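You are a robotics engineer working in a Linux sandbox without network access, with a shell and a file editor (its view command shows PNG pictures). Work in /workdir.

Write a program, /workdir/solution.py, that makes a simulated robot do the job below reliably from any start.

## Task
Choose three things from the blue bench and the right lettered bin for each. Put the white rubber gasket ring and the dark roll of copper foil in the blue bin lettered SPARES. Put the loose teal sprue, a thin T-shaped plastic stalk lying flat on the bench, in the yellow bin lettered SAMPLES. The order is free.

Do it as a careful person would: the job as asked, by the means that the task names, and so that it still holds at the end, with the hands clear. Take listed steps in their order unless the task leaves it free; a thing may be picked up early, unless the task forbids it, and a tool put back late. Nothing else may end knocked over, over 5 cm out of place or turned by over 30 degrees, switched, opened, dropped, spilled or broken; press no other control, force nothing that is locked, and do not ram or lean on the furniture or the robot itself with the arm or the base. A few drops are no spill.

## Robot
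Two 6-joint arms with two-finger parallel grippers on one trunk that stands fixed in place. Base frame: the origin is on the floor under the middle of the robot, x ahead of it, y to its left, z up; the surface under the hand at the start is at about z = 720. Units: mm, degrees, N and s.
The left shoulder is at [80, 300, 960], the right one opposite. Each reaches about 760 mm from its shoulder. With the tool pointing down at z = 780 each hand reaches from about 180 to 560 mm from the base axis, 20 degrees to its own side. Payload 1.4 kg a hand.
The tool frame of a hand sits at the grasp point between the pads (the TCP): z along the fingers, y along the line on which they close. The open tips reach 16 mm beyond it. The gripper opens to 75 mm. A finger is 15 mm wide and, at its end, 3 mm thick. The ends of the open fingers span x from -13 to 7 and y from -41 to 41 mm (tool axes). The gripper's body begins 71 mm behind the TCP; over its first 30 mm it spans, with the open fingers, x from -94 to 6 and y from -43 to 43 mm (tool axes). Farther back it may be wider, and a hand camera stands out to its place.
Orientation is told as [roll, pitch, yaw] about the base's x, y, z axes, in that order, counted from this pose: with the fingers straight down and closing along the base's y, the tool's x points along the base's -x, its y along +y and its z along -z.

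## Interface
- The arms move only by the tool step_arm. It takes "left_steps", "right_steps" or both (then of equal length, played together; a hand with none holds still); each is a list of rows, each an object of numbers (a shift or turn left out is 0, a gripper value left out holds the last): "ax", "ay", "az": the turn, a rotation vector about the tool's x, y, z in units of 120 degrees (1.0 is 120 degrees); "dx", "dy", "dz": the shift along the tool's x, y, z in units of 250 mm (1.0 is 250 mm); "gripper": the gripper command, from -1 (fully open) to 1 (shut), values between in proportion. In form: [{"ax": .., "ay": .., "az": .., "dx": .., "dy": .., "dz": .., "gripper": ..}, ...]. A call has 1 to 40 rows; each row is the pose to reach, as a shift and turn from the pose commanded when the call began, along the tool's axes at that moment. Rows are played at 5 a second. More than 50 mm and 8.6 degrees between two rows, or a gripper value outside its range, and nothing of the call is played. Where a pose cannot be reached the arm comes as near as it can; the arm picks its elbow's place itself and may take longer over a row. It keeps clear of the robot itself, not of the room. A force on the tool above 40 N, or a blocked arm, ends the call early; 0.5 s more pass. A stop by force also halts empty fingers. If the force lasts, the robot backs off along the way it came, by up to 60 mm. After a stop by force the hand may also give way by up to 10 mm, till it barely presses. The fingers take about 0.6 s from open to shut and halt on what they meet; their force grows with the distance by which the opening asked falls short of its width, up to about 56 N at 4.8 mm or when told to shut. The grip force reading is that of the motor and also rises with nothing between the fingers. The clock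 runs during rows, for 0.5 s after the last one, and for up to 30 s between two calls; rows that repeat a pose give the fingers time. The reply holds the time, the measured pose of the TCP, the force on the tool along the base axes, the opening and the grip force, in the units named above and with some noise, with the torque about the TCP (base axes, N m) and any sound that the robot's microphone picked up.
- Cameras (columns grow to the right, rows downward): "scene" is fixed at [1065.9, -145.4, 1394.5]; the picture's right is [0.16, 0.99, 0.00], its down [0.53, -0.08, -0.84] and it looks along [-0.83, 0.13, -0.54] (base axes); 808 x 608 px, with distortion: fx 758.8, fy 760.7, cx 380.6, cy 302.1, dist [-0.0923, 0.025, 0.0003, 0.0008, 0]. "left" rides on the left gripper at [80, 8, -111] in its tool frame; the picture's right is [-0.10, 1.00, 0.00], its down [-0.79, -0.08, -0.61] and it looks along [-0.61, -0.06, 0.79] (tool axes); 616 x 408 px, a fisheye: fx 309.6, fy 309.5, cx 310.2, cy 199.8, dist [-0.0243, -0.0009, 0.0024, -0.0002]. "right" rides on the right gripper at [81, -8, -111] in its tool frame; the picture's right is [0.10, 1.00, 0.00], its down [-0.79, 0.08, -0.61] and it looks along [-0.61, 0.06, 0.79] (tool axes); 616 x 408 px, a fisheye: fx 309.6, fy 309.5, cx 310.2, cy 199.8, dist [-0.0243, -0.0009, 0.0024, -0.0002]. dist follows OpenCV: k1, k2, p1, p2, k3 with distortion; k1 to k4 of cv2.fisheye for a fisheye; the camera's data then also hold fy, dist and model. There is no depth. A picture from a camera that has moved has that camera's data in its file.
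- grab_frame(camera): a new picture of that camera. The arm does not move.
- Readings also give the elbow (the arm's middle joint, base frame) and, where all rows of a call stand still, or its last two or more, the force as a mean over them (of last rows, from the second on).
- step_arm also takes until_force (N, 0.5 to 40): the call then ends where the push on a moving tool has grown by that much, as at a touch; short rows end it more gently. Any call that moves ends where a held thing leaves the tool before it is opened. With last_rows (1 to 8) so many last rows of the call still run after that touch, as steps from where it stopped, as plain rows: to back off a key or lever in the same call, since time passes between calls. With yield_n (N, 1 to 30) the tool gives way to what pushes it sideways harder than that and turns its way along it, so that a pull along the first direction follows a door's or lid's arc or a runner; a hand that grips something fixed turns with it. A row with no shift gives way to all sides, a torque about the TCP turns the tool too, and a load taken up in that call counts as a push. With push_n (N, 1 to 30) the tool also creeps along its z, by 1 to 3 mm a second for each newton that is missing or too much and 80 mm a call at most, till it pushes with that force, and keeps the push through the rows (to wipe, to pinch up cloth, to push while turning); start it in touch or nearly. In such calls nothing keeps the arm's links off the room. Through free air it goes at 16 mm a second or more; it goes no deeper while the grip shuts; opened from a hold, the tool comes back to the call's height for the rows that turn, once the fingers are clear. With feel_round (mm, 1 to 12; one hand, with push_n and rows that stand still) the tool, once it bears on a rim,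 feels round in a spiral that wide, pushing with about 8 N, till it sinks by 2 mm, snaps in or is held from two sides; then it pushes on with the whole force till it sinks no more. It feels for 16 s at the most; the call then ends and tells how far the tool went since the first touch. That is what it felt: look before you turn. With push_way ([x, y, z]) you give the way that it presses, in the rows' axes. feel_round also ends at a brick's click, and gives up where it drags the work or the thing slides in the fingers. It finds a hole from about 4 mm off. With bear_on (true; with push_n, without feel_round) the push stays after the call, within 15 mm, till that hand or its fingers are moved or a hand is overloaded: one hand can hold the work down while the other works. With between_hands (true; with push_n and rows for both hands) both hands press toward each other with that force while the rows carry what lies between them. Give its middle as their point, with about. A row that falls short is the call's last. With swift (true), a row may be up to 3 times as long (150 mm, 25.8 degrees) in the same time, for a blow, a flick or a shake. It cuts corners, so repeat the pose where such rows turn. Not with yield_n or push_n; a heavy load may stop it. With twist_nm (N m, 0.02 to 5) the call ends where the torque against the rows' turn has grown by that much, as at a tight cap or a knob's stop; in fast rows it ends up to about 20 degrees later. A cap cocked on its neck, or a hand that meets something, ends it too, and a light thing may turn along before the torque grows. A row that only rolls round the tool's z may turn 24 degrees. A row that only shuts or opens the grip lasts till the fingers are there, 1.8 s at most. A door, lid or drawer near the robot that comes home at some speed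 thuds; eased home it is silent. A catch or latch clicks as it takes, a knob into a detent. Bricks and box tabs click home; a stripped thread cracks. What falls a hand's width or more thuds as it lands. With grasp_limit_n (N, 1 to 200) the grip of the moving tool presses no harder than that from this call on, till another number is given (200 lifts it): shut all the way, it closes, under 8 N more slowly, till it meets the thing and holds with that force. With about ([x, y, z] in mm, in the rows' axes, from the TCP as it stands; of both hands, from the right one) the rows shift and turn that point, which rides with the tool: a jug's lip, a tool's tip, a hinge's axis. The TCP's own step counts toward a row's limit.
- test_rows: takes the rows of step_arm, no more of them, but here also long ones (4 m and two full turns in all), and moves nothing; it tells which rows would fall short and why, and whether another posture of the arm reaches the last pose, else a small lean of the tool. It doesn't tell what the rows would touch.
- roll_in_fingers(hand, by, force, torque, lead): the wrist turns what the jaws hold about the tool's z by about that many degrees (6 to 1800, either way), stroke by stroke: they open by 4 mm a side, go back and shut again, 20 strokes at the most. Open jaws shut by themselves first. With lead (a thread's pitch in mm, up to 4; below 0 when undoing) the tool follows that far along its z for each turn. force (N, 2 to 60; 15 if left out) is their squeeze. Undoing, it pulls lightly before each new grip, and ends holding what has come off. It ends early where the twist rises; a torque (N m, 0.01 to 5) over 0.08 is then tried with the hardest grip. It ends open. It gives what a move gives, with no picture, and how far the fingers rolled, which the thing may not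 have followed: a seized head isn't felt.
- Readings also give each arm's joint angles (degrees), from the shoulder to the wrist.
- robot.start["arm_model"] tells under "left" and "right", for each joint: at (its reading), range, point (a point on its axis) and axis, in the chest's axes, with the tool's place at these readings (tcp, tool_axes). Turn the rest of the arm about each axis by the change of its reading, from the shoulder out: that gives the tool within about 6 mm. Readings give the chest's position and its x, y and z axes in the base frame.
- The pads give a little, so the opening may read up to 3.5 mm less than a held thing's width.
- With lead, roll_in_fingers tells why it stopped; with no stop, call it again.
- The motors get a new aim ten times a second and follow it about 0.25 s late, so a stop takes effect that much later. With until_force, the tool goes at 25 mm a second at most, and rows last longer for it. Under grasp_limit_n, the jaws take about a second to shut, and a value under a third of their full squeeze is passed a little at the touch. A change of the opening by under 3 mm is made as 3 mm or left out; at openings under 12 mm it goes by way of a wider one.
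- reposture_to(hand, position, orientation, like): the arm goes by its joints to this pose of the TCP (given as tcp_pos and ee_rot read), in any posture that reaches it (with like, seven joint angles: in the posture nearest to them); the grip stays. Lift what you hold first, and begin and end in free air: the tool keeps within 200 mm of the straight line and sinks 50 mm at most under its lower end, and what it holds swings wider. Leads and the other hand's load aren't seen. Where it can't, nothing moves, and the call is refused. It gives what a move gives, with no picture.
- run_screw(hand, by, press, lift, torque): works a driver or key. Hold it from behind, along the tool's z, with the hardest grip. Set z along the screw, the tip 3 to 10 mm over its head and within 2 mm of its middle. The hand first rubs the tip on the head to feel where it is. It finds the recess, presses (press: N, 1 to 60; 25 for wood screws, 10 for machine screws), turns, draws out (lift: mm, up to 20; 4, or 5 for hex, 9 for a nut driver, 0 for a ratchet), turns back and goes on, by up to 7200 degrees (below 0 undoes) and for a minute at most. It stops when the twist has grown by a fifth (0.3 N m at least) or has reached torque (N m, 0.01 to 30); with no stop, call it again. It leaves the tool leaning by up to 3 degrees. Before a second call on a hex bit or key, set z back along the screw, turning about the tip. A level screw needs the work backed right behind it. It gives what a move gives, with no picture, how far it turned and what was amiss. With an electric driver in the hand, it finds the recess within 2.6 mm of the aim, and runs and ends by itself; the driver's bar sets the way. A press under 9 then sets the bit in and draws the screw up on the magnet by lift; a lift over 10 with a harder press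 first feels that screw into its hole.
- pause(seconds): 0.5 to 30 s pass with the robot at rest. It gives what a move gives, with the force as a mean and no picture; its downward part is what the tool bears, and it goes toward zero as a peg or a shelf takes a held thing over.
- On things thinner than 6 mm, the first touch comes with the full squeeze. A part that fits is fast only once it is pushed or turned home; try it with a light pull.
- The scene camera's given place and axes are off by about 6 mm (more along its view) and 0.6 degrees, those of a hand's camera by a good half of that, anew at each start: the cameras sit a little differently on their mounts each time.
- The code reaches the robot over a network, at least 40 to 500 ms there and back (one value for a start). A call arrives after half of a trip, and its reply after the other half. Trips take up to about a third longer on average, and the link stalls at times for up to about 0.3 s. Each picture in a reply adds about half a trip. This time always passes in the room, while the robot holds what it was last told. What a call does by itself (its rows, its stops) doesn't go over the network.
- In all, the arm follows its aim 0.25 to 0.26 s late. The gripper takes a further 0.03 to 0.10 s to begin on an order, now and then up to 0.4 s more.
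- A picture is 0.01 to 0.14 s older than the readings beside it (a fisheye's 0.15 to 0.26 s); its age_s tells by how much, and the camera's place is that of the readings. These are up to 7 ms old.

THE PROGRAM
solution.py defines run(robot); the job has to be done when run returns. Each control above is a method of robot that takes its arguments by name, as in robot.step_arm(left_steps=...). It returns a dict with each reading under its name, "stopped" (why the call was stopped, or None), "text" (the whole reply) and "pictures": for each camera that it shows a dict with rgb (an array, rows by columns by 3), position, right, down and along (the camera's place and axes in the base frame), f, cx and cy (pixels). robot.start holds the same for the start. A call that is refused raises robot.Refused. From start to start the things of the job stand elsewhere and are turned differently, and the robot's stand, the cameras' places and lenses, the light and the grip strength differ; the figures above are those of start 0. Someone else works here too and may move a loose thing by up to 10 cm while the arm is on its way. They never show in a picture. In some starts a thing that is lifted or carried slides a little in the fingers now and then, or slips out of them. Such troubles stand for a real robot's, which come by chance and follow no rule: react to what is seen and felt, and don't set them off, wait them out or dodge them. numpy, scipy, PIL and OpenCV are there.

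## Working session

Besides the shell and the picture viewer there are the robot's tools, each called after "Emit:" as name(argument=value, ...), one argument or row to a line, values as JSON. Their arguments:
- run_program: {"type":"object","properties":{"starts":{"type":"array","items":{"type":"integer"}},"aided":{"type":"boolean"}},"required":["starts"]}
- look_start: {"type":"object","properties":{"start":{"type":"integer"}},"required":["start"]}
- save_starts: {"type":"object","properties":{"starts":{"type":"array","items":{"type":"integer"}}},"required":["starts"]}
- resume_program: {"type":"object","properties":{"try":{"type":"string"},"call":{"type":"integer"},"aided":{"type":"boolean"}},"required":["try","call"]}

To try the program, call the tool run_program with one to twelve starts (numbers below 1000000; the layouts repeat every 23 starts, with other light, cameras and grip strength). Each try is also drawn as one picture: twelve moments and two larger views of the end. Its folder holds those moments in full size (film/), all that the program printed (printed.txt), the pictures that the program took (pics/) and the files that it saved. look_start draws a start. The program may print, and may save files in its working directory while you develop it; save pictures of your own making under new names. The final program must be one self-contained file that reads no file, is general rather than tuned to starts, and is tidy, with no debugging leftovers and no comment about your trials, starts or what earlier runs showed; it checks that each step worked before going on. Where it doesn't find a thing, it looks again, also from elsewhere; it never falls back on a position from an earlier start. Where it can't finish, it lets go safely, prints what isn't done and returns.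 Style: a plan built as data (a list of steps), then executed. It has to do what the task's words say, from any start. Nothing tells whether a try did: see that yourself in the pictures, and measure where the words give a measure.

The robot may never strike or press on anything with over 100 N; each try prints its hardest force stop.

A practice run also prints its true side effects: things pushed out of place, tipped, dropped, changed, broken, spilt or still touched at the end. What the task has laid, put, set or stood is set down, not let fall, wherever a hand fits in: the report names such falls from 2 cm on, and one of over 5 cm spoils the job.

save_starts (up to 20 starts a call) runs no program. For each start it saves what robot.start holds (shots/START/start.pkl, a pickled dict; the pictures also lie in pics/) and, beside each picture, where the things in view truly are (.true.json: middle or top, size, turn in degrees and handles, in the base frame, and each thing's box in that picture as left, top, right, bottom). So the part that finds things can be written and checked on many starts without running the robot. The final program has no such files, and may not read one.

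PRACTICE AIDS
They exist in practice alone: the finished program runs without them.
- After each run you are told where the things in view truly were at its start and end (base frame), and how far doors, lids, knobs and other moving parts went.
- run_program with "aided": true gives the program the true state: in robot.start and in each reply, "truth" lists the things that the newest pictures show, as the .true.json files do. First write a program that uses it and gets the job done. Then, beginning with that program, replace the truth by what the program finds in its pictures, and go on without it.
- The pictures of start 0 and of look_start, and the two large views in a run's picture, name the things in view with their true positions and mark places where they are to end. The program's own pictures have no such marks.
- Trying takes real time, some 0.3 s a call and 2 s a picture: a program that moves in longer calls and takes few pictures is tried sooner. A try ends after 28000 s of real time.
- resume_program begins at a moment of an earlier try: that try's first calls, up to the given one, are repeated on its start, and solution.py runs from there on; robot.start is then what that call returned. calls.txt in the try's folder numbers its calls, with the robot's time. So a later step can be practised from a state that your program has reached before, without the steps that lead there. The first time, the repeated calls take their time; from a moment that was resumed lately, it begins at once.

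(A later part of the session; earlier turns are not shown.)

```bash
        d=(difference(v.pose,v.read)-m)*[1,1,1,57,57,57]
        print(f'   {t.name[:8]}{"" if v.matched else " UNM"} {(b.spot-t.spot)*[1,1,57]} {b.score:.2f}/{b.seen:.1f} p{np.linalg.norm(d[:3]):.1f},{np.linalg.norm(d[3:]):.1f}',end='')
    print(flush=True)
E
(timeout 560 python3 dev/t12.py 100 101 102 103 104 105 >o1 2>&1 & timeout 560 python3 dev/t12.py 106 107 108 109 110 111 >o2 2>&1; wait); cat o1 o2
```

```text
100 left [-1.1 -0.5 -0.9] 100 right [3.2 3.9 2.1] 286 5.9
  sample b [ 9.  -1.8  0.4] 0.70/1.0 2nd 0.17 1.3s  spares b [8.5 0.3 0.5] 0.60/1.0 2nd 0.03 3.7s  roll of  [-646.2  689.     0. ] 0.51/0.8 2nd 0.36 1.4s  gasket r [7.5 0.7 0. ] 0.72/1.0 2nd 0.13 1.9s  plastic  [10.  -3.7 -0.5] 0.64/1.0 2nd 0.19 3.9s
   gasket r [ 0.6 -1.1  0. ] 1.00/1.0 p0.9,0.4   spares b [ 2.7 -1.7 -0.6] 0.87/0.5 p2.0,0.3   roll of  [0. 0. 0.] 0.00/0.0 p0.6,0.1   plastic  [0.8 3.7 0.3] 0.98/1.0 p2.5,0.1   sample b [ 2.6  1.  -0.6] 0.92/0.5 p1.0,0.4
101 left [-1.2 -1.9 -1.1] 101 right [-0.1 -1.4 -0. ] unmatched 0
unmatched 1
unmatched 5
488 5.7
  sample b [ 6.  -0.2  0.5] 0.72/1.0 2nd 0.09 0.8s  spares b [7.7 2.7 0.6] 0.60/1.0 2nd 0.42 2.5s  roll of  [6.8 3.  0. ] 0.76/1.0 2nd 0.42 1.0s  gasket r [6.5 3.7 0. ] 0.95/1.0 2nd 0.10 1.3s  plastic  [ 9.3 -1.   0.1] 0.98/1.0 2nd 0.10 1.9s
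   gasket r [ 0.8 -1.   0. ] 1.00/1.0 p4.6,0.4   spares b [ 0.9 -6.4 -0. ] 0.74/0.5 p1.4,0.4   roll of  [ 1.7 -0.4  0. ] 0.93/1.0 p2.5,0.4   plastic  [0.6 0.6 0.4] 0.99/1.0 p0.8,0.2   sample b [-1.6  0.9 -0.9] 0.89/0.5 p2.1,0.4
102 left [-1.4 -0.1 -1.1] 102 right [ 0.   3.2 -0.2] unmatched 1
247 4.5
  sample b [  0.3 -13.3   0. ] 0.65/1.0 2nd 0.37 1.0s  spares b [17.4 -5.  -0.7] 0.32/1.0 2nd 0.22 2.6s  roll of  [ 0.2 -8.   0. ] 0.52/1.0 2nd 0.41 1.1s  gasket r [ 0.3 -6.3  0. ] 0.68/1.0 2nd 0.09 1.9s  plastic  [  2.2 -13.6   0.1] 0.76/1.0 2nd 0.12 3.2s
   gasket r UNM [2.9 2.3 0. ] 1.00/1.0 p0.0,0.0   spares b [ 2.6 -2.6  1. ] 0.90/0.5 p1.6,0.3   roll of  [-0.7 -0.   0. ] 0.93/1.0 p0.8,0.2   plastic  [ 0.1  2.4 -0.2] 1.00/1.0 p1.2,0.6   sample b [ 0.1  2.8 -0.3] 0.89/0.5 p1.8,0.3
103 left [-0.4  1.7 -0.2] 103 right [-1.1  3.3 -1.1] unmatched 1
694 4.1
  sample b [-2.2  3.   0.5] 0.69/1.0 2nd 0.00 0.9s  spares b [-5.6  1.1 -0.8] 0.72/1.0 2nd 0.40 2.9s  roll of  [-3.5  8.9  0. ] 0.59/1.0 2nd 0.48 1.5s  gasket r [-5.8  1.   0. ] 0.77/1.0 2nd 0.13 1.7s  plastic  [-3.6  1.5 -0.2] 0.77/1.0 2nd 0.11 3.0s
   gasket r [-1.8  1.   0. ] 1.00/1.0 p1.1,0.4   spares b [1.2 1.6 0.3] 0.91/0.5 p2.4,0.7   roll of  [-5.6 -1.6  0. ] 0.55/1.0 p2.2,0.6   plastic  [ 1.2  3.9 -0.1] 0.95/1.0 p2.8,1.1   sample b UNM [-0.3  3.2 -1.4] 0.50/0.5 p0.0,0.0
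104 left [0.5 3.2 0.6] 104 right [ 1.7 -0.2  1.3] unmatched 0
unmatched 1
unmatched 5
121 4.3
  sample b [ 8.  -2.1  0.7] 0.66/1.0 2nd 0.36 1.1s  spares b [ 3.1 -1.7  1.3] 0.60/1.0 2nd 0.00 2.0s  roll of  [ 6.5 12.2  0. ] 0.45/1.0 2nd 0.41 0.7s  gasket r [ 1.4 -0.4  0. ] 0.97/1.0 2nd 0.00 1.3s  plastic  [ 7.1 -1.   0.7] 0.83/1.0 2nd 0.14 2.1s
   gasket r [2.6 0.2 0. ] 0.99/1.0 p1.4,0.4   spares b [ 4.1 -3.  -1.1] 0.76/0.5 p3.8,0.1   roll of  [-3.3 -9.5  0. ] 0.73/1.0 p1.4,0.5   plastic  [ 0.7 -2.1 -0.2] 0.97/0.9 p0.8,0.1   sample b [-5.9 -6.6 -0.7] 0.78/0.5 p2.0,0.6
105 left [ 2.3 -1.2  1.7] 105 right [ 1.2 -1.9  1.1] unmatched 1
unmatched 5
405 4.1
  sample b [4.9 1.8 1. ] 0.66/1.0 2nd 0.24 0.9s  spares b [ 3.1  1.9 -0.2] 0.51/1.0 2nd 0.28 2.4s  roll of  [6.2 6.  0. ] 0.44/1.0 2nd 0.33 1.1s  gasket r [1.8 2.  0. ] 0.76/1.0 2nd 0.13 1.5s  plastic  [5.1 0.1 0.4] 0.71/1.0 2nd 0.04 2.9s
   gasket r UNM [ 6.1 -4.6  0. ] 0.99/1.0 p0.0,0.0   spares b [ 2.6 -0.7 -0.1] 0.81/0.5 p2.4,0.3   roll of  [-7.5 -1.6  0. ] 0.42/1.0 p1.5,0.6   plastic  [ 0.5  2.  -0.1] 0.97/1.0 p1.5,0.1   sample b [ 2.4  0.9 -0.9] 0.93/0.5 p1.8,0.6
106 left [ 0.3 -0.3  0.2] 106 right [ 2.1 -3.7  1.9] 374 6.4
  sample b [-3.1  2.6 -0.5] 0.49/1.0 2nd 0.21 1.0s  spares b [ 1.7 -4.9  0.5] 0.46/0.9 2nd 0.26 3.4s  roll of  [4.3 0.6 0. ] 0.38/1.0 2nd 0.35 1.7s  gasket r [ 5.6 -3.2  0. ] 0.79/1.0 2nd 0.19 2.1s  plastic  [ 1.7  0.3 -0.3] 0.60/1.0 2nd 0.25 3.7s
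   gasket r [ 0.5 -0.6  0. ] 1.00/1.0 p2.1,0.5   spares b [-0.5 -1.2 -1.4] 0.53/0.7 p1.6,0.5   roll of  [-7.4 -1.1  0. ] 0.08/1.0 p0.7,0.2   plastic  [ 0.1  0.2 -0.6] 0.98/1.0 p2.7,0.5   sample b [ 0.7 -1.1 -0.4] 0.87/0.5 p1.2,0.4
107 left [2.5 3.1 2.1] 107 right [-3.1  5.2 -2.8] 606 6.1
  sample b [-4.1 -0.3 -0. ] 0.76/1.0 2nd 0.28 1.3s  spares b [13.9 -1.9  0.4] 0.38/1.0 2nd 0.22 4.0s  roll of  [-3.7  1.1  0. ] 0.65/1.0 2nd 0.39 1.7s  gasket r [-4.5  0.4  0. ] 0.76/1.0 2nd 0.07 2.2s  plastic  [-2.4 -2.6 -0.3] 0.81/1.0 2nd 0.05 3.6s
   gasket r [0.8 1.7 0. ] 0.95/0.8 p1.1,0.2   spares b [ 2.1 -2.1 -0.4] 0.90/0.5 p2.5,0.4   roll of  [-2.8  1.1  0. ] 0.79/1.0 p1.3,0.4   plastic  [-0.2  1.8  0.2] 0.99/1.0 p1.6,0.5   sample b [-0.9  0.3 -0.3] 0.88/0.5 p2.6,0.8
108 left [0.3 0.  0.2] 108 right [1.9 2.6 1.3] 227 4.3
  sample b [-3.6  1.7  0.7] 0.71/1.0 2nd 0.46 1.2s  spares b [-7.6 -0.4 -0.3] 0.44/1.0 2nd 0.27 3.3s  roll of  [-648.7  753.5    0. ] 0.54/0.8 2nd 0.37 1.5s  gasket r [-12.   -2.3   0. ] 0.58/1.0 2nd 0.15 1.9s  plastic  [-6.1 -1.7  1.2] 0.64/1.0 2nd 0.06 2.7s
   gasket r UNM [ 2.3 -1.   0. ] 1.00/1.0 p0.0,0.0   spares b [ 2.5 -3.8  0.6] 0.91/0.5 p1.6,0.5   roll of  UNM [ 0. -0.  0.] 0.00/0.0 p0.0,0.0   plastic  [-0.1  5.2 -0.9] 0.70/1.0 p1.8,0.5   sample b [ 0.1  1.2 -1.1] 0.93/0.5 p1.6,0.2
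109 left [ 3.3 -2.1  2.4] 109 right [-1.2  1.9 -1.1] unmatched 3
unmatched 0
unmatched 1
unmatched 5
11 3.8
  sample b [-10.9 -25.6   0.7] 0.54/1.0 2nd 0.26 0.6s  spares b [-38.3 -32.7   1.4] 0.27/1.0 2nd 0.16 1.2s  roll of  [-11.4 -22.2   0. ] 0.84/1.0 2nd 0.45 0.4s  gasket r [-23.1 -20.8   0. ] 0.55/1.0 2nd 0.21 0.6s  plastic  [-17.  -31.    0.4] 0.96/0.7 2nd 0.11 1.8s
   gasket r UNM [8.5 8.  0. ] 0.12/1.0 p0.0,0.0   spares b [ 0.5 -9.9  2.6] 0.49/0.5 p11.3,3.6   roll of  UNM [-4.9  8.9  0. ] 0.14/1.0 p0.0,0.0   plastic  UNM [ 7.5  7.3 -0.3] 1.00/1.0 p0.0,0.0   sample b UNM [ 9.1  9.3 -1. ] 0.89/0.5 p0.0,0.0
110 left [-0.2 -1.1 -0.2] 110 right [-0.5  0.4 -0.4] unmatched 3
unmatched 1
unmatched 5
119 4.0
  sample b [ -1.4 -11.1   0.6] 0.72/1.0 2nd 0.49 0.9s  spares b [ 1.3 -4.3  0.2] 0.47/1.0 2nd 0.36 1.8s  roll of  [-1.  -4.9  0. ] 0.61/1.0 2nd 0.25 0.7s  gasket r [-0.3 -2.2  0. ] 1.00/1.0 2nd 0.11 0.9s  plastic  [ 1.  -7.1 -0.4] 0.93/1.0 2nd 0.34 1.8s
   gasket r UNM [-3.  11.5  0. ] 0.99/1.0 p0.0,0.0   spares b [-1.9  3.9 -0.1] 0.93/0.5 p3.0,0.9   roll of  [-1.3  0.2  0. ] 0.93/1.0 p1.3,0.4   plastic  [-0.7  0.5 -0.3] 0.87/1.0 p1.6,0.6   sample b UNM [-7.7  5.  -1.2] 0.92/0.7 p0.0,0.0
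111 left [1.2 2.2 1.1] 111 right [2.1 1.2 1.5] unmatched 0
unmatched 1
unmatched 5
302 3.9
  sample b [-1.2 -3.3 -0.7] 0.54/1.0 2nd 0.00 0.7s  spares b [-5.3 -4.3 -0.8] 0.53/1.0 2nd 0.29 2.1s  roll of  [ 2.7 -3.1  0. ] 0.60/1.0 2nd 0.39 0.8s  gasket r [-4.7 -2.6  0. ] 0.89/1.0 2nd 0.05 1.1s  plastic  [-2.6 -3.7 -0.4] 0.98/1.0 2nd 0.08 2.6s
   gasket r UNM [-6.9 10.3  0. ] 1.00/1.0 p0.0,0.0   spares b [-3.   1.1 -0.1] 0.49/0.5 p3.7,0.5   roll of  [-9.5  2.6  0. ] 0.93/1.0 p2.4,0.3   plastic  [0.  3.  0.4] 0.85/1.0 p2.9,0.2   sample b UNM [-3.2  1.6  0.7] 0.93/0.5 p0.0,0.0
```

```bash
cd /workdir && ls -la . src dev runs && cat src/p0_head.py src/p1_geom.py
```

```text
.:
total 56
drwxr-xr-x 10 agent agent 4096 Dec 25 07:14 .
drwxr-xr-x 22 root  root  4096 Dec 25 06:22 ..
drwx------  3 agent agent 4096 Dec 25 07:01 .config
drwxr-xr-x  3 agent agent 4096 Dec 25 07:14 dev
-rw-r--r--  1 agent agent 3348 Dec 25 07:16 o1
-rw-r--r--  1 agent agent 3415 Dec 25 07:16 o2
drwxr-xr-x  2 agent agent 4096 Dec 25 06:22 pics
drwxr-xr-x 15 agent agent 4096 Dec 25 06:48 runs
drwxr-xr-x 42 agent agent 4096 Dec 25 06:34 shots
-rw-r--r--  1 agent agent 2007 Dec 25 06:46 solution.py
drwxr-xr-x  2 agent agent 4096 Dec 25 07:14 src
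drwxr-xr-x  3 agent agent 4096 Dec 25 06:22 start0
drwxr-xr-x  2 agent agent 4096 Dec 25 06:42 view

dev:
total 92
drwxr-xr-x  3 agent agent 4096 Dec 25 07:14 .
drwxr-xr-x 10 agent agent 4096 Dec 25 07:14 ..
drwxr-xr-x  2 agent agent 4096 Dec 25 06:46 __pycache__
-rw-r--r--  1 agent agent 3168 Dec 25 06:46 base.py
-rw-r--r--  1 agent agent 2188 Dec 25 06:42 cam.py
-rw-r--r--  1 agent agent 2007 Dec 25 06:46 collect1.py
-rw-r--r--  1 agent agent  589 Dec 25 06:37 mont.py
-rw-r--r--  1 agent agent 8613 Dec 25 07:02 reg.py
-rw-r--r--  1 agent agent  681 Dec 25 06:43 t1.py
-rw-r--r--  1 agent agent 1291 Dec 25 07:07 t10.py
-rw-r--r--  1 agent agent 2464 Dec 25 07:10 t11.py
-rw-r--r--  1 agent agent 2200 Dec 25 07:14 t12.py
-rw-r--r--  1 agent agent 1071 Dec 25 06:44 t2.py
-rw-r--r--  1 agent agent 1084 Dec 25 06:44 t3.py
-rw-r--r--  1 agent agent  680 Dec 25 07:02 t4.py
-rw-r--r--  1 agent agent  531 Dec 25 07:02 t5.py
-rw-r--r--  1 agent agent 1651 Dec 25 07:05 t6.py
-rw-r--r--  1 agent agent  747 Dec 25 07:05 t7.py
-rw-r--r--  1 agent agent 1396 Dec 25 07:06 t8.py
-rw-r--r--  1 agent agent 1266 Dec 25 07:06 t9.py
-rw-r--r--  1 agent agent  583 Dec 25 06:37 tab.py

runs:
total 60
drwxr-xr-x 15 agent agent 4096 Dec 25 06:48 .
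drwxr-xr-x 10 agent agent 4096 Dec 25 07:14 ..
drwxr-xr-x  4 agent agent 4096 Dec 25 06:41 003_start4
drwxr-xr-x  4 agent agent 4096 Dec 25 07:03 004_start100
drwxr-xr-x  4 agent agent 4096 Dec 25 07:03 004_start101
drwxr-xr-x  4 agent agent 4096 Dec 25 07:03 004_start102
drwxr-xr-x  4 agent agent 4096 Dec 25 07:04 004_start103
drwxr-xr-x  4 agent agent 4096 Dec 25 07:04 004_start104
drwxr-xr-x  4 agent agent 4096 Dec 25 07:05 004_start105
drwxr-xr-x  4 agent agent 4096 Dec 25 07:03 004_start106
drwxr-xr-x  4 agent agent 4096 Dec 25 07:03 004_start107
drwxr-xr-x  4 agent agent 4096 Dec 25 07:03 004_start108
drwxr-xr-x  4 agent agent 4096 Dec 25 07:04 004_start109
drwxr-xr-x  4 agent agent 4096 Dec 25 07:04 004_start110
drwxr-xr-x  4 agent agent 4096 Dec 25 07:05 004_start111

src:
total 48
drwxr-xr-x  2 agent agent  4096 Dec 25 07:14 .
drwxr-xr-x 10 agent agent  4096 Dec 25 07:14 ..
-rw-r--r--  1 agent agent  1261 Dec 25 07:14 p0_head.py
-rw-r--r--  1 agent agent  5341 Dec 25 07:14 p1_geom.py
-rw-r--r--  1 agent agent 16140 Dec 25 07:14 p2_view.py
-rw-r--r--  1 agent agent 10556 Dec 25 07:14 p3_things.py
"""Put the gasket ring and the foil roll in the SPARES bin and the sprue in the SAMPLES bin.

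The arms are not quite where they read. So every hand picture is matched to the paint
pattern of the bench, which tells where that hand truly is and calibrates its arm. The
things are found by fitting their outlines to the matched pictures, and grips and places
are chosen for reach and for room around the hand. Units: mm, and radians unless stated.
"""
import itertools
from collections import namedtuple

import cv2
import numpy as np
from scipy.spatial.transform import Rotation

cv2.ipp.setUseIPP(False)  # the plain routines are far quicker on small patches

RING, ROLL, SPRUE = "gasket ring", "roll of copper foil", "sprue"
SPARES, SAMPLES = "SPARES bin", "SAMPLES bin"

Step = namedtuple("Step", "action thing bin", defaults=(None, None))
PLAN = [
    Step("survey"),
    Step("stow", RING, SPARES),
    Step("stow", ROLL, SPARES),
    Step("stow", SPRUE, SAMPLES),
    Step("withdraw"),
    Step("confirm", RING, SPARES),
    Step("confirm", ROLL, SPARES),
    Step("confirm", SPRUE, SAMPLES),
]

BENCH = 720.0
BIN_FLOOR = BENCH + 4
RIM = BENCH + 125
HANDS = ("left", "right")
FULL_GAP = 75.0


class Trouble(Exception):
    """A step did not work out."""


# ---------------------------------------------------------------- geometry

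X, Y, Z = np.eye(3)


def frame(position=(0, 0, 0), turn=(0, 0, 0)):
    """4 x 4 poses from positions and rotation vectors, one or many."""
    position, turn = np.broadcast_arrays(np.asarray(position, float), np.asarray(turn, float))
    pose = np.zeros(position.shape[:-1] + (4, 4))
    matrices = Rotation.from_rotvec(turn.reshape(-1, 3).copy()).as_matrix()
    pose[..., :3, :3] = matrices.reshape(position.shape + (3,))
    pose[..., :3, 3], pose[..., 3, 3] = position, 1
    return pose


def turn_of(matrix):
    return Rotation.from_matrix(matrix[..., :3, :3]).as_rotvec()


def nudged(pose, shift=(0, 0, 0), turn=(0, 0, 0)):
    """The pose shifted along, and turned on the spot about, the base's axes."""
    result = frame(turn=turn) @ pose
    result[..., :3, 3] = pose[..., :3, 3] + shift
    return result


def difference(pose, origin):
    """The shift and turn that nudge origin to pose, as six numbers."""
    return np.r_[pose[:3, 3] - origin[:3, 3], turn_of(pose[:3, :3] @ origin[:3, :3].T)]


def transform(pose, points):
    return points @ np.swapaxes(pose[..., :3, :3], -1, -2) + pose[..., None, :3, 3]


def unit(vectors):
    return vectors / np.linalg.norm(vectors, axis=-1, keepdims=True)


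def ramp(value, zero, one):
    return np.clip((value - zero) / (one - zero), 0, 1)


def corners(low, high):
    return np.array(list(itertools.product(*zip(low, high))), float)


def circle(radius, z, count=32):
    angles = np.linspace(0, 2 * np.pi, count, endpoint=False)
    return np.c_[radius * np.cos(angles), radius * np.sin(angles), np.full(count, z)]


def box_distance(u, v, half_u, half_v):
    """Signed distance to a rectangle."""
    du, dv = np.abs(u) - half_u, np.abs(v) - half_v
    return np.hypot(np.maximum(du, 0), np.maximum(dv, 0)) + np.minimum(np.maximum(du, dv), 0)


# ---------------------------------------------------------------- the robot's build

ARM_BASE = {"left": np.array([60.0, 300, 960]), "right": np.array([60.0, -300, 960])}
LINKS = [((0, 0, 0), Z), ((20, 0, 0), Y), ((0, 0, 264), Y), ((245, 0, 60), Y),
         ((0, 0, -74), X), ((0, 0, 0), Z)]
DOWN = frame(turn=np.pi * Y)
TOOL = frame((-44, 0, -166.3)) @ DOWN
UPPER_ARM, FOREARM, FOREARM_BEND = 264.0, np.hypot(245, 60), np.arctan2(60, 245)


def arm_frames(hand, joints):
    """The frames of the six joints, then that of the tool."""
    frames = [frame(ARM_BASE[hand])]
    for (offset, axis), angle in zip(LINKS, joints):
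        frames.append(frames[-1] @ frame(offset, angle * axis))
    return frames[1:] + [frames[-1] @ TOOL]


def arm_joints(hand, pose):
    """The joint angles for tool poses, and whether the arm gets there with some to spare."""
    x, y, z, position = (pose[..., :3, k] for k in range(4))
    wrist = position + 166.3 * -z - 44 * x - ARM_BASE[hand]
    radius, swing = np.hypot(wrist[..., 0], wrist[..., 1]), np.arctan2(wrist[..., 1], wrist[..., 0])
    out = np.stack([np.cos(swing), np.sin(swing), 0 * swing], -1)
    pitch = np.arctan2(-(z * out).sum(-1), -z[..., 2])
    ahead, above = radius - 20 + 74 * np.sin(pitch), wrist[..., 2] + 74 * np.cos(pitch)
    span = np.clip(np.hypot(ahead, above), 50, UPPER_ARM + FOREARM - 0.01)
    at_shoulder = np.arccos((UPPER_ARM**2 + span**2 - FOREARM**2) / (2 * UPPER_ARM * span))
    at_elbow = np.arccos((UPPER_ARM**2 + FOREARM**2 - span**2) / (2 * UPPER_ARM * FOREARM))
    shoulder = np.pi / 2 - np.arctan2(above, ahead) - at_shoulder
    elbow = np.pi / 2 + FOREARM_BEND - at_elbow
    bend = pitch - shoulder - elbow
    forward = np.cos(pitch)[..., None] * out - np.sin(pitch)[..., None] * Z
    sway = np.arcsin((z * np.cross(Z, out)).sum(-1))
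    roll = np.arctan2(-(y * forward).sum(-1), -(x * forward).sum(-1))
    fits = ((span < 506) & (radius > 190) & (np.abs(swing) < np.radians(135))
            & (np.abs(bend + np.pi / 2) < np.radians(82)) & (np.abs(roll) < np.radians(108)))
    return np.stack([swing, shoulder, elbow, bend, sway, roll], -1), fits


def hand_parts(gap):
    """The gripper as convex parts in the tool frame, each given by its eight corners."""
    parts = [corners((-94, -43, -101), (6, 43, -62))]
    for side in (-1, 1):
        pad = side * gap / 2
        levels = [corners((back, pad, z), (7, pad + side * thick, z))[::2]
                  for back, thick, z in ((-10, 3, 16), (-24, 8, -15), (-52, 24, -50))]
        parts += [np.r_[levels[0], levels[1]], np.r_[levels[1], levels[2]],
                  corners((-94, pad, -66), (7, pad + side * 24, -48))]
    return parts


def hand_points(gap):
    """Points along the edges of the gripper, its camera and the camera's stalk."""
    parts = hand_parts(gap) + [corners((74, -22, -134), (102, 22, -106))]
    edges = [(part[i], part[j]) for part in parts for i, j in itertools.combinations(range(8), 2)
             if i ^ j in (1, 2, 4)] + [((0, 0, -100), (80, 0, -112))]
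    points = np.concatenate([np.linspace(a, b, 2 + int(np.linalg.norm(np.subtract(a, b)) / 13))
                             for a, b in edges])
    return points[np.unique(np.round(points / 3), axis=0, return_index=True)[1]]


def read_pose(reading, hand):
    turn = Rotation.from_euler("xyz", reading[f"{hand}_ee_rot"], degrees=True).as_rotvec()
    return frame(reading[f"{hand}_tcp_pos"], turn) @ DOWN
```

```bash
cd /workdir && cat src/p2_view.py
```

```text
# ---------------------------------------------------------------- pictures

class Grid:
    """A level raster over the space that the arms can work in."""

    def __init__(self, step, low=(-150, -850), high=(800, 900)):
        self.step, self.low = step, np.array(low, float)
        self.x, self.y = np.meshgrid(*(np.arange(a, b, step, dtype=np.float32) for a, b in zip(low, high)))

    def at(self, z):
        return np.dstack([self.x, self.y, np.zeros_like(self.x) + np.float32(z)])

    def point(self, column, row):
        return self.low + self.step * np.array([column, row])


PATTERN_GRID = Grid(1.5)
PATCH = 13  # half the width of a matched patch, in cells


def colour_maps(rgb):
    """How much each pixel looks like each material, and its brightness on a log scale."""
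    red, green, blue = cv2.split(cv2.GaussianBlur(rgb.astype(np.float32), (0, 0), 0.7))
    pale = np.minimum(np.minimum(red, green), blue)
    depth = (blue - red) / (blue + 10)
    hue = (green - red) / np.maximum(blue - red, 5) - 0.2 * depth
    painted = (depth > 0.6) & (blue > 90) & (blue < 250) & (hue > 0.255) & (hue < 0.42)
    bench_hue = float(np.median(hue[painted])) if painted.sum() > 500 else 0.315
    warmth = green / (red + 5)
    copper = ramp((red - blue) / (red + 15), 0.15, 0.35) * ramp(warmth, 0.92, 0.82) * ramp(red, 40, 75)
    return {
        "paint": (blue - red) / (blue + red + 20),
        "blue": ramp(bench_hue - hue, 0.02, 0.06) * ramp(depth, 0.22, 0.36) * ramp(blue, 22, 42),
        "yellow": (ramp((green - blue) / (green + 15), 0.1, 0.3) * ramp(warmth, 0.6, 0.7)
                   * ramp(warmth, 1.2, 1.08) * ramp(green, 40, 65)),
        "copper": np.maximum(copper, ramp(red, 235, 250) * ramp(red - blue, -6, 0) * ramp(blue, 110, 140)),
        "teal": (ramp((green - red) / (green + 20), 0.02, 0.09) * ramp(blue / (green + 1), 1.4, 1.2)
                 * ramp(blue / (green + 1), 0.5, 0.65) * ramp(green, 55, 100)),
        "white": ramp(pale, 60, 110) * ramp(pale / (np.maximum(red, blue) + 1), 0.45, 0.62),
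        "log pale": np.log(pale + 20),
        "log red": np.log(red + 20),
        "log blue": np.log(blue + 20),
    }


class View:
    """A picture, the pose of its camera as read, and the best estimate of the true pose."""

    def __init__(self, camera, picture, reading):
        self.camera, self.rgb = camera, picture["rgb"]
        self.focal = float(picture["f"]), float(picture["fy"])
        self.centre = float(picture["cx"]), float(picture["cy"])
        self.lens = [float(k) for k in picture["dist"]]
        self.fisheye = picture["model"] == "fisheye"
        axes = np.array([picture["right"], picture["down"], picture["along"]], float).T
        self.pose = self.read = frame(picture["position"], turn_of(axes))
        self.tool = read_pose(reading, camera) if camera in HANDS else None
        self.maps = colour_maps(self.rgb)
        self.free = np.zeros(self.rgb.shape[:2], np.uint8)
        self.free[3:-3, 3:-3] = 1
        if self.fisheye:
            rows, columns = np.indices(self.free.shape)
            self.free[np.hypot(columns - self.centre[0], rows - self.centre[1]) > self.focal[0]] = 0
        for hand in HANDS:
            self.cover_arm(hand, reading)
        self.flat = self.usable = self.spots = None
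        self.matched = False

    def cover_arm(self, hand, reading):
        """Take an arm out of the free part of the picture."""
        tool = read_pose(reading, hand)
        for part in hand_parts(reading[f"{hand}_gripper_width"]):
            self.free[self.outline(transform(tool, part), 8)] = 0
        joints = [pose[:3, 3] for pose in arm_frames(hand, arm_joints(hand, tool)[0])[1:5]]
        if hand != self.camera:
            joints.append(transform(tool, np.array([[-44.0, 0, -110]]))[0])
        for a, b in zip(joints, joints[1:3] if hand == self.camera else joints[1:]):
            for middle in np.linspace(a, b, 6):
                if (middle - self.pose[:3, 3]) @ self.pose[:3, 2] > 60:
                    self.free[self.outline(middle + corners((-36,) * 3, (36,) * 3))] = 0

    def project(self, points):
        points = np.asarray(points, np.float32)
        local = (points - self.pose[:3, 3].astype(np.float32)) @ self.pose[:3, :3].astype(np.float32)
        x, y, z, k = local[..., 0], local[..., 1], local[..., 2], self.lens
        if self.fisheye:
            radius = np.hypot(x, y) + 1e-6
            angle = np.arctan2(radius, z)
            square = np.minimum(angle * angle, 2)
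            scale = angle * (1 + square * (k[0] + square * (k[1] + square * (k[2] + square * k[3])))) / radius
            x, y = x * scale, y * scale
        else:
            x, y = x / np.maximum(z, 1), y / np.maximum(z, 1)
            square = np.minimum(x * x + y * y, 1.5)
            scale = 1 + square * (k[0] + square * (k[1] + square * k[4]))
            x, y = (x * scale + 2 * k[2] * x * y + k[3] * (square + 2 * x * x),
                    y * scale + 2 * k[3] * x * y + k[2] * (square + 2 * y * y))
        return np.stack([x * self.focal[0] + self.centre[0], y * self.focal[1] + self.centre[1]], -1)

    @staticmethod
    def sample(image, pixels):
        values = cv2.remap(image, pixels.reshape(-1, *pixels.shape[-2:]), None, cv2.INTER_LINEAR)
        return values.reshape(pixels.shape[:-1] + image.shape[2:])

    def outline(self, points, grow=0):
        """The pixels that the convex hull of the points covers."""
        share = np.linspace(0, 1, 7)[:, None, None, None]
        pixels = self.project((points[:, None] * share + points * (1 - share)).reshape(-1, 3))
        hull = cv2.convexHull(np.clip(pixels, -3000, 3000).astype(np.int32))
        mask = cv2.fillConvexPoly(np.zeros(self.free.shape, np.uint8), hull, 1)
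        return cv2.polylines(mask, [hull], True, 1, 2 * grow + 1) > 0

    def pixel_size(self, points):
        """How much of a level surface one pixel covers at these points."""
        rays = points - self.pose[:3, 3]
        return (rays * rays).sum(-1) / np.maximum(-rays[..., 2], 1) / self.focal[0]

    def flatten(self, things):
        """Redraw the bare bench as seen from straight above, and choose patches worth matching."""
        bare = self.free.copy()
        for thing in things:
            bare[self.outline(transform(thing.frame(), thing.hull), 3)] = 0
        points = PATTERN_GRID.at(BENCH)
        pixels = self.project(points)
        paint, shade = self.sample(self.maps["paint"], pixels), self.sample(self.maps["log blue"], pixels)
        self.flat = np.dstack([paint, 0.35 * (shade - cv2.blur(shade, (35, 35)))])
        window = (2 * PATCH + 1,) * 2
        sharp = (self.sample(bare, pixels) > 0) & (self.pixel_size(points) < 4.5)
        self.usable = cv2.erode(sharp.astype(np.uint8), np.ones(window, np.uint8), borderValue=0) > 0
        detail = cv2.cornerMinEigenVal(cv2.GaussianBlur(paint, (0, 0), 1.5), 2 * PATCH - 5)
        detail *= self.usable & (cv2.blur(np.float32(paint > 0.3), window) > 0.08)
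        cell = 14
        rows, columns = np.array(detail.shape) // cell
        cells = detail[:rows * cell, :columns * cell].reshape(rows, cell, columns, cell).swapaxes(1, 2)
        self.spots = [np.array([i, j]) * cell + divmod(cells[i, j].argmax(), cell)
                      for i, j in np.argwhere(cells.max((2, 3)) > 1e-5)]


# ---------------------------------------------------------------- where the cameras truly are

Link = namedtuple("Link", "first second first_rays second_rays spread")


def match(first, second, distance):
    """The rays, in each camera's axes, along which two views show the same bench spots."""
    pairs, reach = [], int(distance / PATTERN_GRID.step)
    for row, column in first.spots:
        top, left = max(row - reach, PATCH), max(column - reach, PATCH)
        area = second.flat[top - PATCH:row + reach + PATCH + 1, left - PATCH:column + reach + PATCH + 1]
        usable = second.usable[top:top + area.shape[0] - 2 * PATCH, left:left + area.shape[1] - 2 * PATCH]
        if usable.mean() < 0.15:
            continue
        patch = first.flat[row - PATCH:row + PATCH + 1, column - PATCH:column + PATCH + 1]
        scores = cv2.matchTemplate(area, patch, cv2.TM_CCOEFF_NORMED)
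        i, j = np.unravel_index(np.argmax(scores * usable), scores.shape)
        peak = scores[max(i - 1, 0):i + 2, max(j - 1, 0):j + 2]
        if peak.shape != (3, 3) or not usable[i, j] or peak[1, 1] < max(0.72, peak.max()):
            continue
        twist = (peak[0, 2] + peak[2, 0] - peak[0, 0] - peak[2, 2]) / 4
        bend = [[2 * peak[1, 1] - peak[1, 0] - peak[1, 2], twist],
                [twist, 2 * peak[1, 1] - peak[0, 1] - peak[2, 1]]]
        if np.linalg.eigvalsh(bend)[0] > 0.004:
            dx, dy = np.linalg.solve(bend, [(peak[1, 2] - peak[1, 0]) / 2, (peak[2, 1] - peak[0, 1]) / 2])
            pairs.append(np.r_[PATTERN_GRID.point(column, row), BENCH,
                               PATTERN_GRID.point(left + j + dx, top + i + dy), BENCH])
    here, there = np.hsplit(np.reshape(pairs, (-1, 6)), 2)
    return Link(first, second, transform(np.linalg.inv(first.pose), here),
                transform(np.linalg.inv(second.pose), there),
                0.4 + 0.3 * np.hypot(first.pixel_size(here), second.pixel_size(there)))


def on_bench(pose, rays):
    rays = rays @ pose[:3, :3].T
    return pose[:3, 3] + rays * (BENCH - pose[2, 3]) / np.minimum(rays[:, 2:], -1e-3)


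def error_covariance(sights):
    """How the pose errors of cameras go together. A sight is (camera, tool pose, camera pose), as read.

    A hand camera's error comes from its mount and from its arm's joints. A joint's error
    is mostly constant; smaller parts of it change with the posture.
    """
    steady, slow, quick = np.radians([[0.6, 0.6, 1.0, 2.2, 1.7, 2.2], [0.1, 0.15, 0.25, 0.3, 0.2, 0.15],
                                      [0.1, 0.1, 0.1, 0.3, 0.2, 0.2]]) ** 2
    levers = []
    for camera, tool, pose in sights:
        if camera not in HANDS:
            levers.append((None, None, np.diag([3, 3, 4, 0.006, 0.006, 0.006])))
            continue
        joints = arm_joints(camera, tool)[0]
        columns = []
        for joint, (_, axis) in zip(arm_frames(camera, joints), LINKS):
            axis = joint[:3, :3] @ axis
            columns.append(np.r_[np.cross(axis, pose[:3, 3] - joint[:3, 3]), axis])
        mount = np.kron(np.eye(2), pose[:3, :3]) * [1.5, 1.5, 3, 0.004, 0.004, 0.004]
        levers.append((joints, np.transpose(columns), mount))
    covariance = np.diag(np.tile([0.4, 0.4, 0.4, 0.001, 0.001, 0.001], len(sights)) ** 2)
    for (i, first), (j, second) in itertools.product(enumerate(levers), repeat=2):
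        if sights[i][0] == sights[j][0]:
            block = covariance[6 * i:6 * i + 6, 6 * j:6 * j + 6]
            block += first[2] @ second[2].T
            if sights[i][0] in HANDS:
                apart = np.linalg.norm(first[0] - second[0])
                share = steady + slow * np.exp(-(apart / 0.8) ** 2) + quick * np.exp(-apart / 0.3)
                block += first[1] * share @ second[1].T
    return covariance


def expected_errors(sights, known):
    """Mean and covariance of the pose errors of sights, given views whose true pose is known."""
    known = [view for view in known if view.camera in {sight[0] for sight in sights}]
    covariance = error_covariance(sights + [(view.camera, view.tool, view.read) for view in known])
    count = 6 * len(sights)
    gain = np.linalg.solve(covariance[count:, count:], covariance[count:, :count]).T
    errors = np.ravel([difference(view.pose, view.read) for view in known])
    return gain @ errors, covariance[:count, :count] - gain @ covariance[count:, :count]


def adjust(views, links, known):
    """Move the views until linked rays meet on the bench. Returns how many of the pairs agree."""
    mean, covariance = expected_errors([(view.camera, view.tool, view.read) for view in views], known)
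    whiten = np.linalg.inv(np.linalg.cholesky(covariance))
    steps = np.tile([1e-2, 1e-2, 1e-2, 1e-5, 1e-5, 1e-5], len(views))

    def poses(errors):
        return {view: nudged(view.read, error[:3], error[3:]) for view, error in zip(views, errors.reshape(-1, 6))}

    def misses(errors):
        moved = poses(errors)
        return np.concatenate([(on_bench(moved.get(link.first, link.first.pose), link.first_rays)
                                - on_bench(moved.get(link.second, link.second.pose), link.second_rays))[:, :2]
                               / link.spread[:, None] for link in links])

    errors = np.concatenate([difference(view.pose, view.read) for view in views])
    for tolerance in (6, 3, 2, 1.3, 1, 1):
        miss = misses(errors)
        weight = 0.5 / (1 + (miss * miss).sum(1, keepdims=True) / tolerance**2)
        slopes = [((misses(errors + step) - miss) * weight).ravel() / step.max() for step in np.diag(steps)]
        errors = errors - np.linalg.lstsq(np.r_[np.transpose(slopes), whiten],
                                          np.r_[(miss * weight).ravel(), whiten @ (errors - mean)], rcond=None)[0]
    for view, pose in poses(errors).items():
        view.pose = pose
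    return int((np.linalg.norm(misses(errors), axis=1) < 1.5).sum())


def aim_roughly(view, links):
    """Turn a view the way that most of its matches vote for."""
    rays = unit(np.concatenate([link.first_rays for link in links]))
    wanted = np.concatenate([on_bench(link.second.pose, link.second_rays) for link in links]) - view.pose[:3, 3]
    tolerance, wanted = 0.008 + 5 / np.linalg.norm(wanted, axis=1), unit(wanted)
    most, start = 5, view.pose[:3, :3]
    for pair in np.random.default_rng(0).integers(len(rays), size=(400, 2)) if len(rays) > most else ():
        left, _, right = np.linalg.svd(wanted[pair].T @ rays[pair] + 0.0005 * start)
        votes = (np.linalg.norm(rays @ (left @ right).T - wanted, axis=1) < tolerance).sum()
        if votes > most and np.trace(left @ right @ start.T) > 1 + 2 * np.cos(0.2):
            most, view.pose = votes, frame(view.pose[:3, 3], turn_of(left @ right))


def register(view, references, known, things):
    """Find a hand view's true pose from the bench pattern; failing that, take the expected one."""
    mean, covariance = expected_errors([(view.camera, view.tool, view.read)], known)
    view.pose = expected = nudged(view.read, mean[:3], mean[3:])
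    view.flatten(things)
    references = sorted(references, key=lambda other: -sum(other.usable[tuple(s)] for s in view.spots))[:5]
    if np.trace(covariance[3:, 3:]) > np.radians(1.5) ** 2:
        links = [match(view, other, 50) for other in references]
        aim_roughly(view, links)
        adjust([view], links, known)
        view.flatten(things)
    links = [match(view, other, 11) for other in references]
    agreeing = adjust([view], links, known)
    view.matched = agreeing >= max(10, 0.35 * sum(len(link.spread) for link in links))
    if not view.matched:
        view.pose = expected


def mount_shift(views):
    """Where a camera truly sits on its hand, against the readings, from views of the shut fingers."""
    height = np.r_[14.5, 14.5, np.linspace(12, -40, 14)]
    width = np.r_[0.4, 0.8, np.interp(-height[2:], [-12, 12, 40], [2.1, 6.1, 18.7])]
    outward = np.array([[0, 0, 1.0]] * 2 + [[0, 1.0, 0.3]] * 14)
    edge = np.c_[np.full(16, 7), width, height]
    edge, outward = np.r_[edge, edge * [1, -1, 1]], np.r_[outward, outward * [1, -1, 1]]
    axes = views[0].tool[:3, :3].T @ views[0].read[:3, :3]
    shifts = np.array(list(itertools.product(np.arange(-7, 7.1, 0.35), repeat=2))) @ axes[:, :2].T
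    contrast = 0
    for view in views:
        shade = np.dstack([view.maps["log red"], view.maps["log blue"]])
        mount = np.linalg.inv(view.read) @ view.tool
        inner, outer = (view.sample(shade, view.project(transform(view.pose @ mount, edge + side - shifts[:, None])))
                        for side in (-0.7 * outward, 0.7 * outward))
        contrast = contrast + np.tanh(np.linalg.norm(inner - outer, axis=-1) / 0.4).mean(1) / len(views)
    return shifts[np.argmax(contrast - 0.001 * (shifts * shifts).sum(1))]
```

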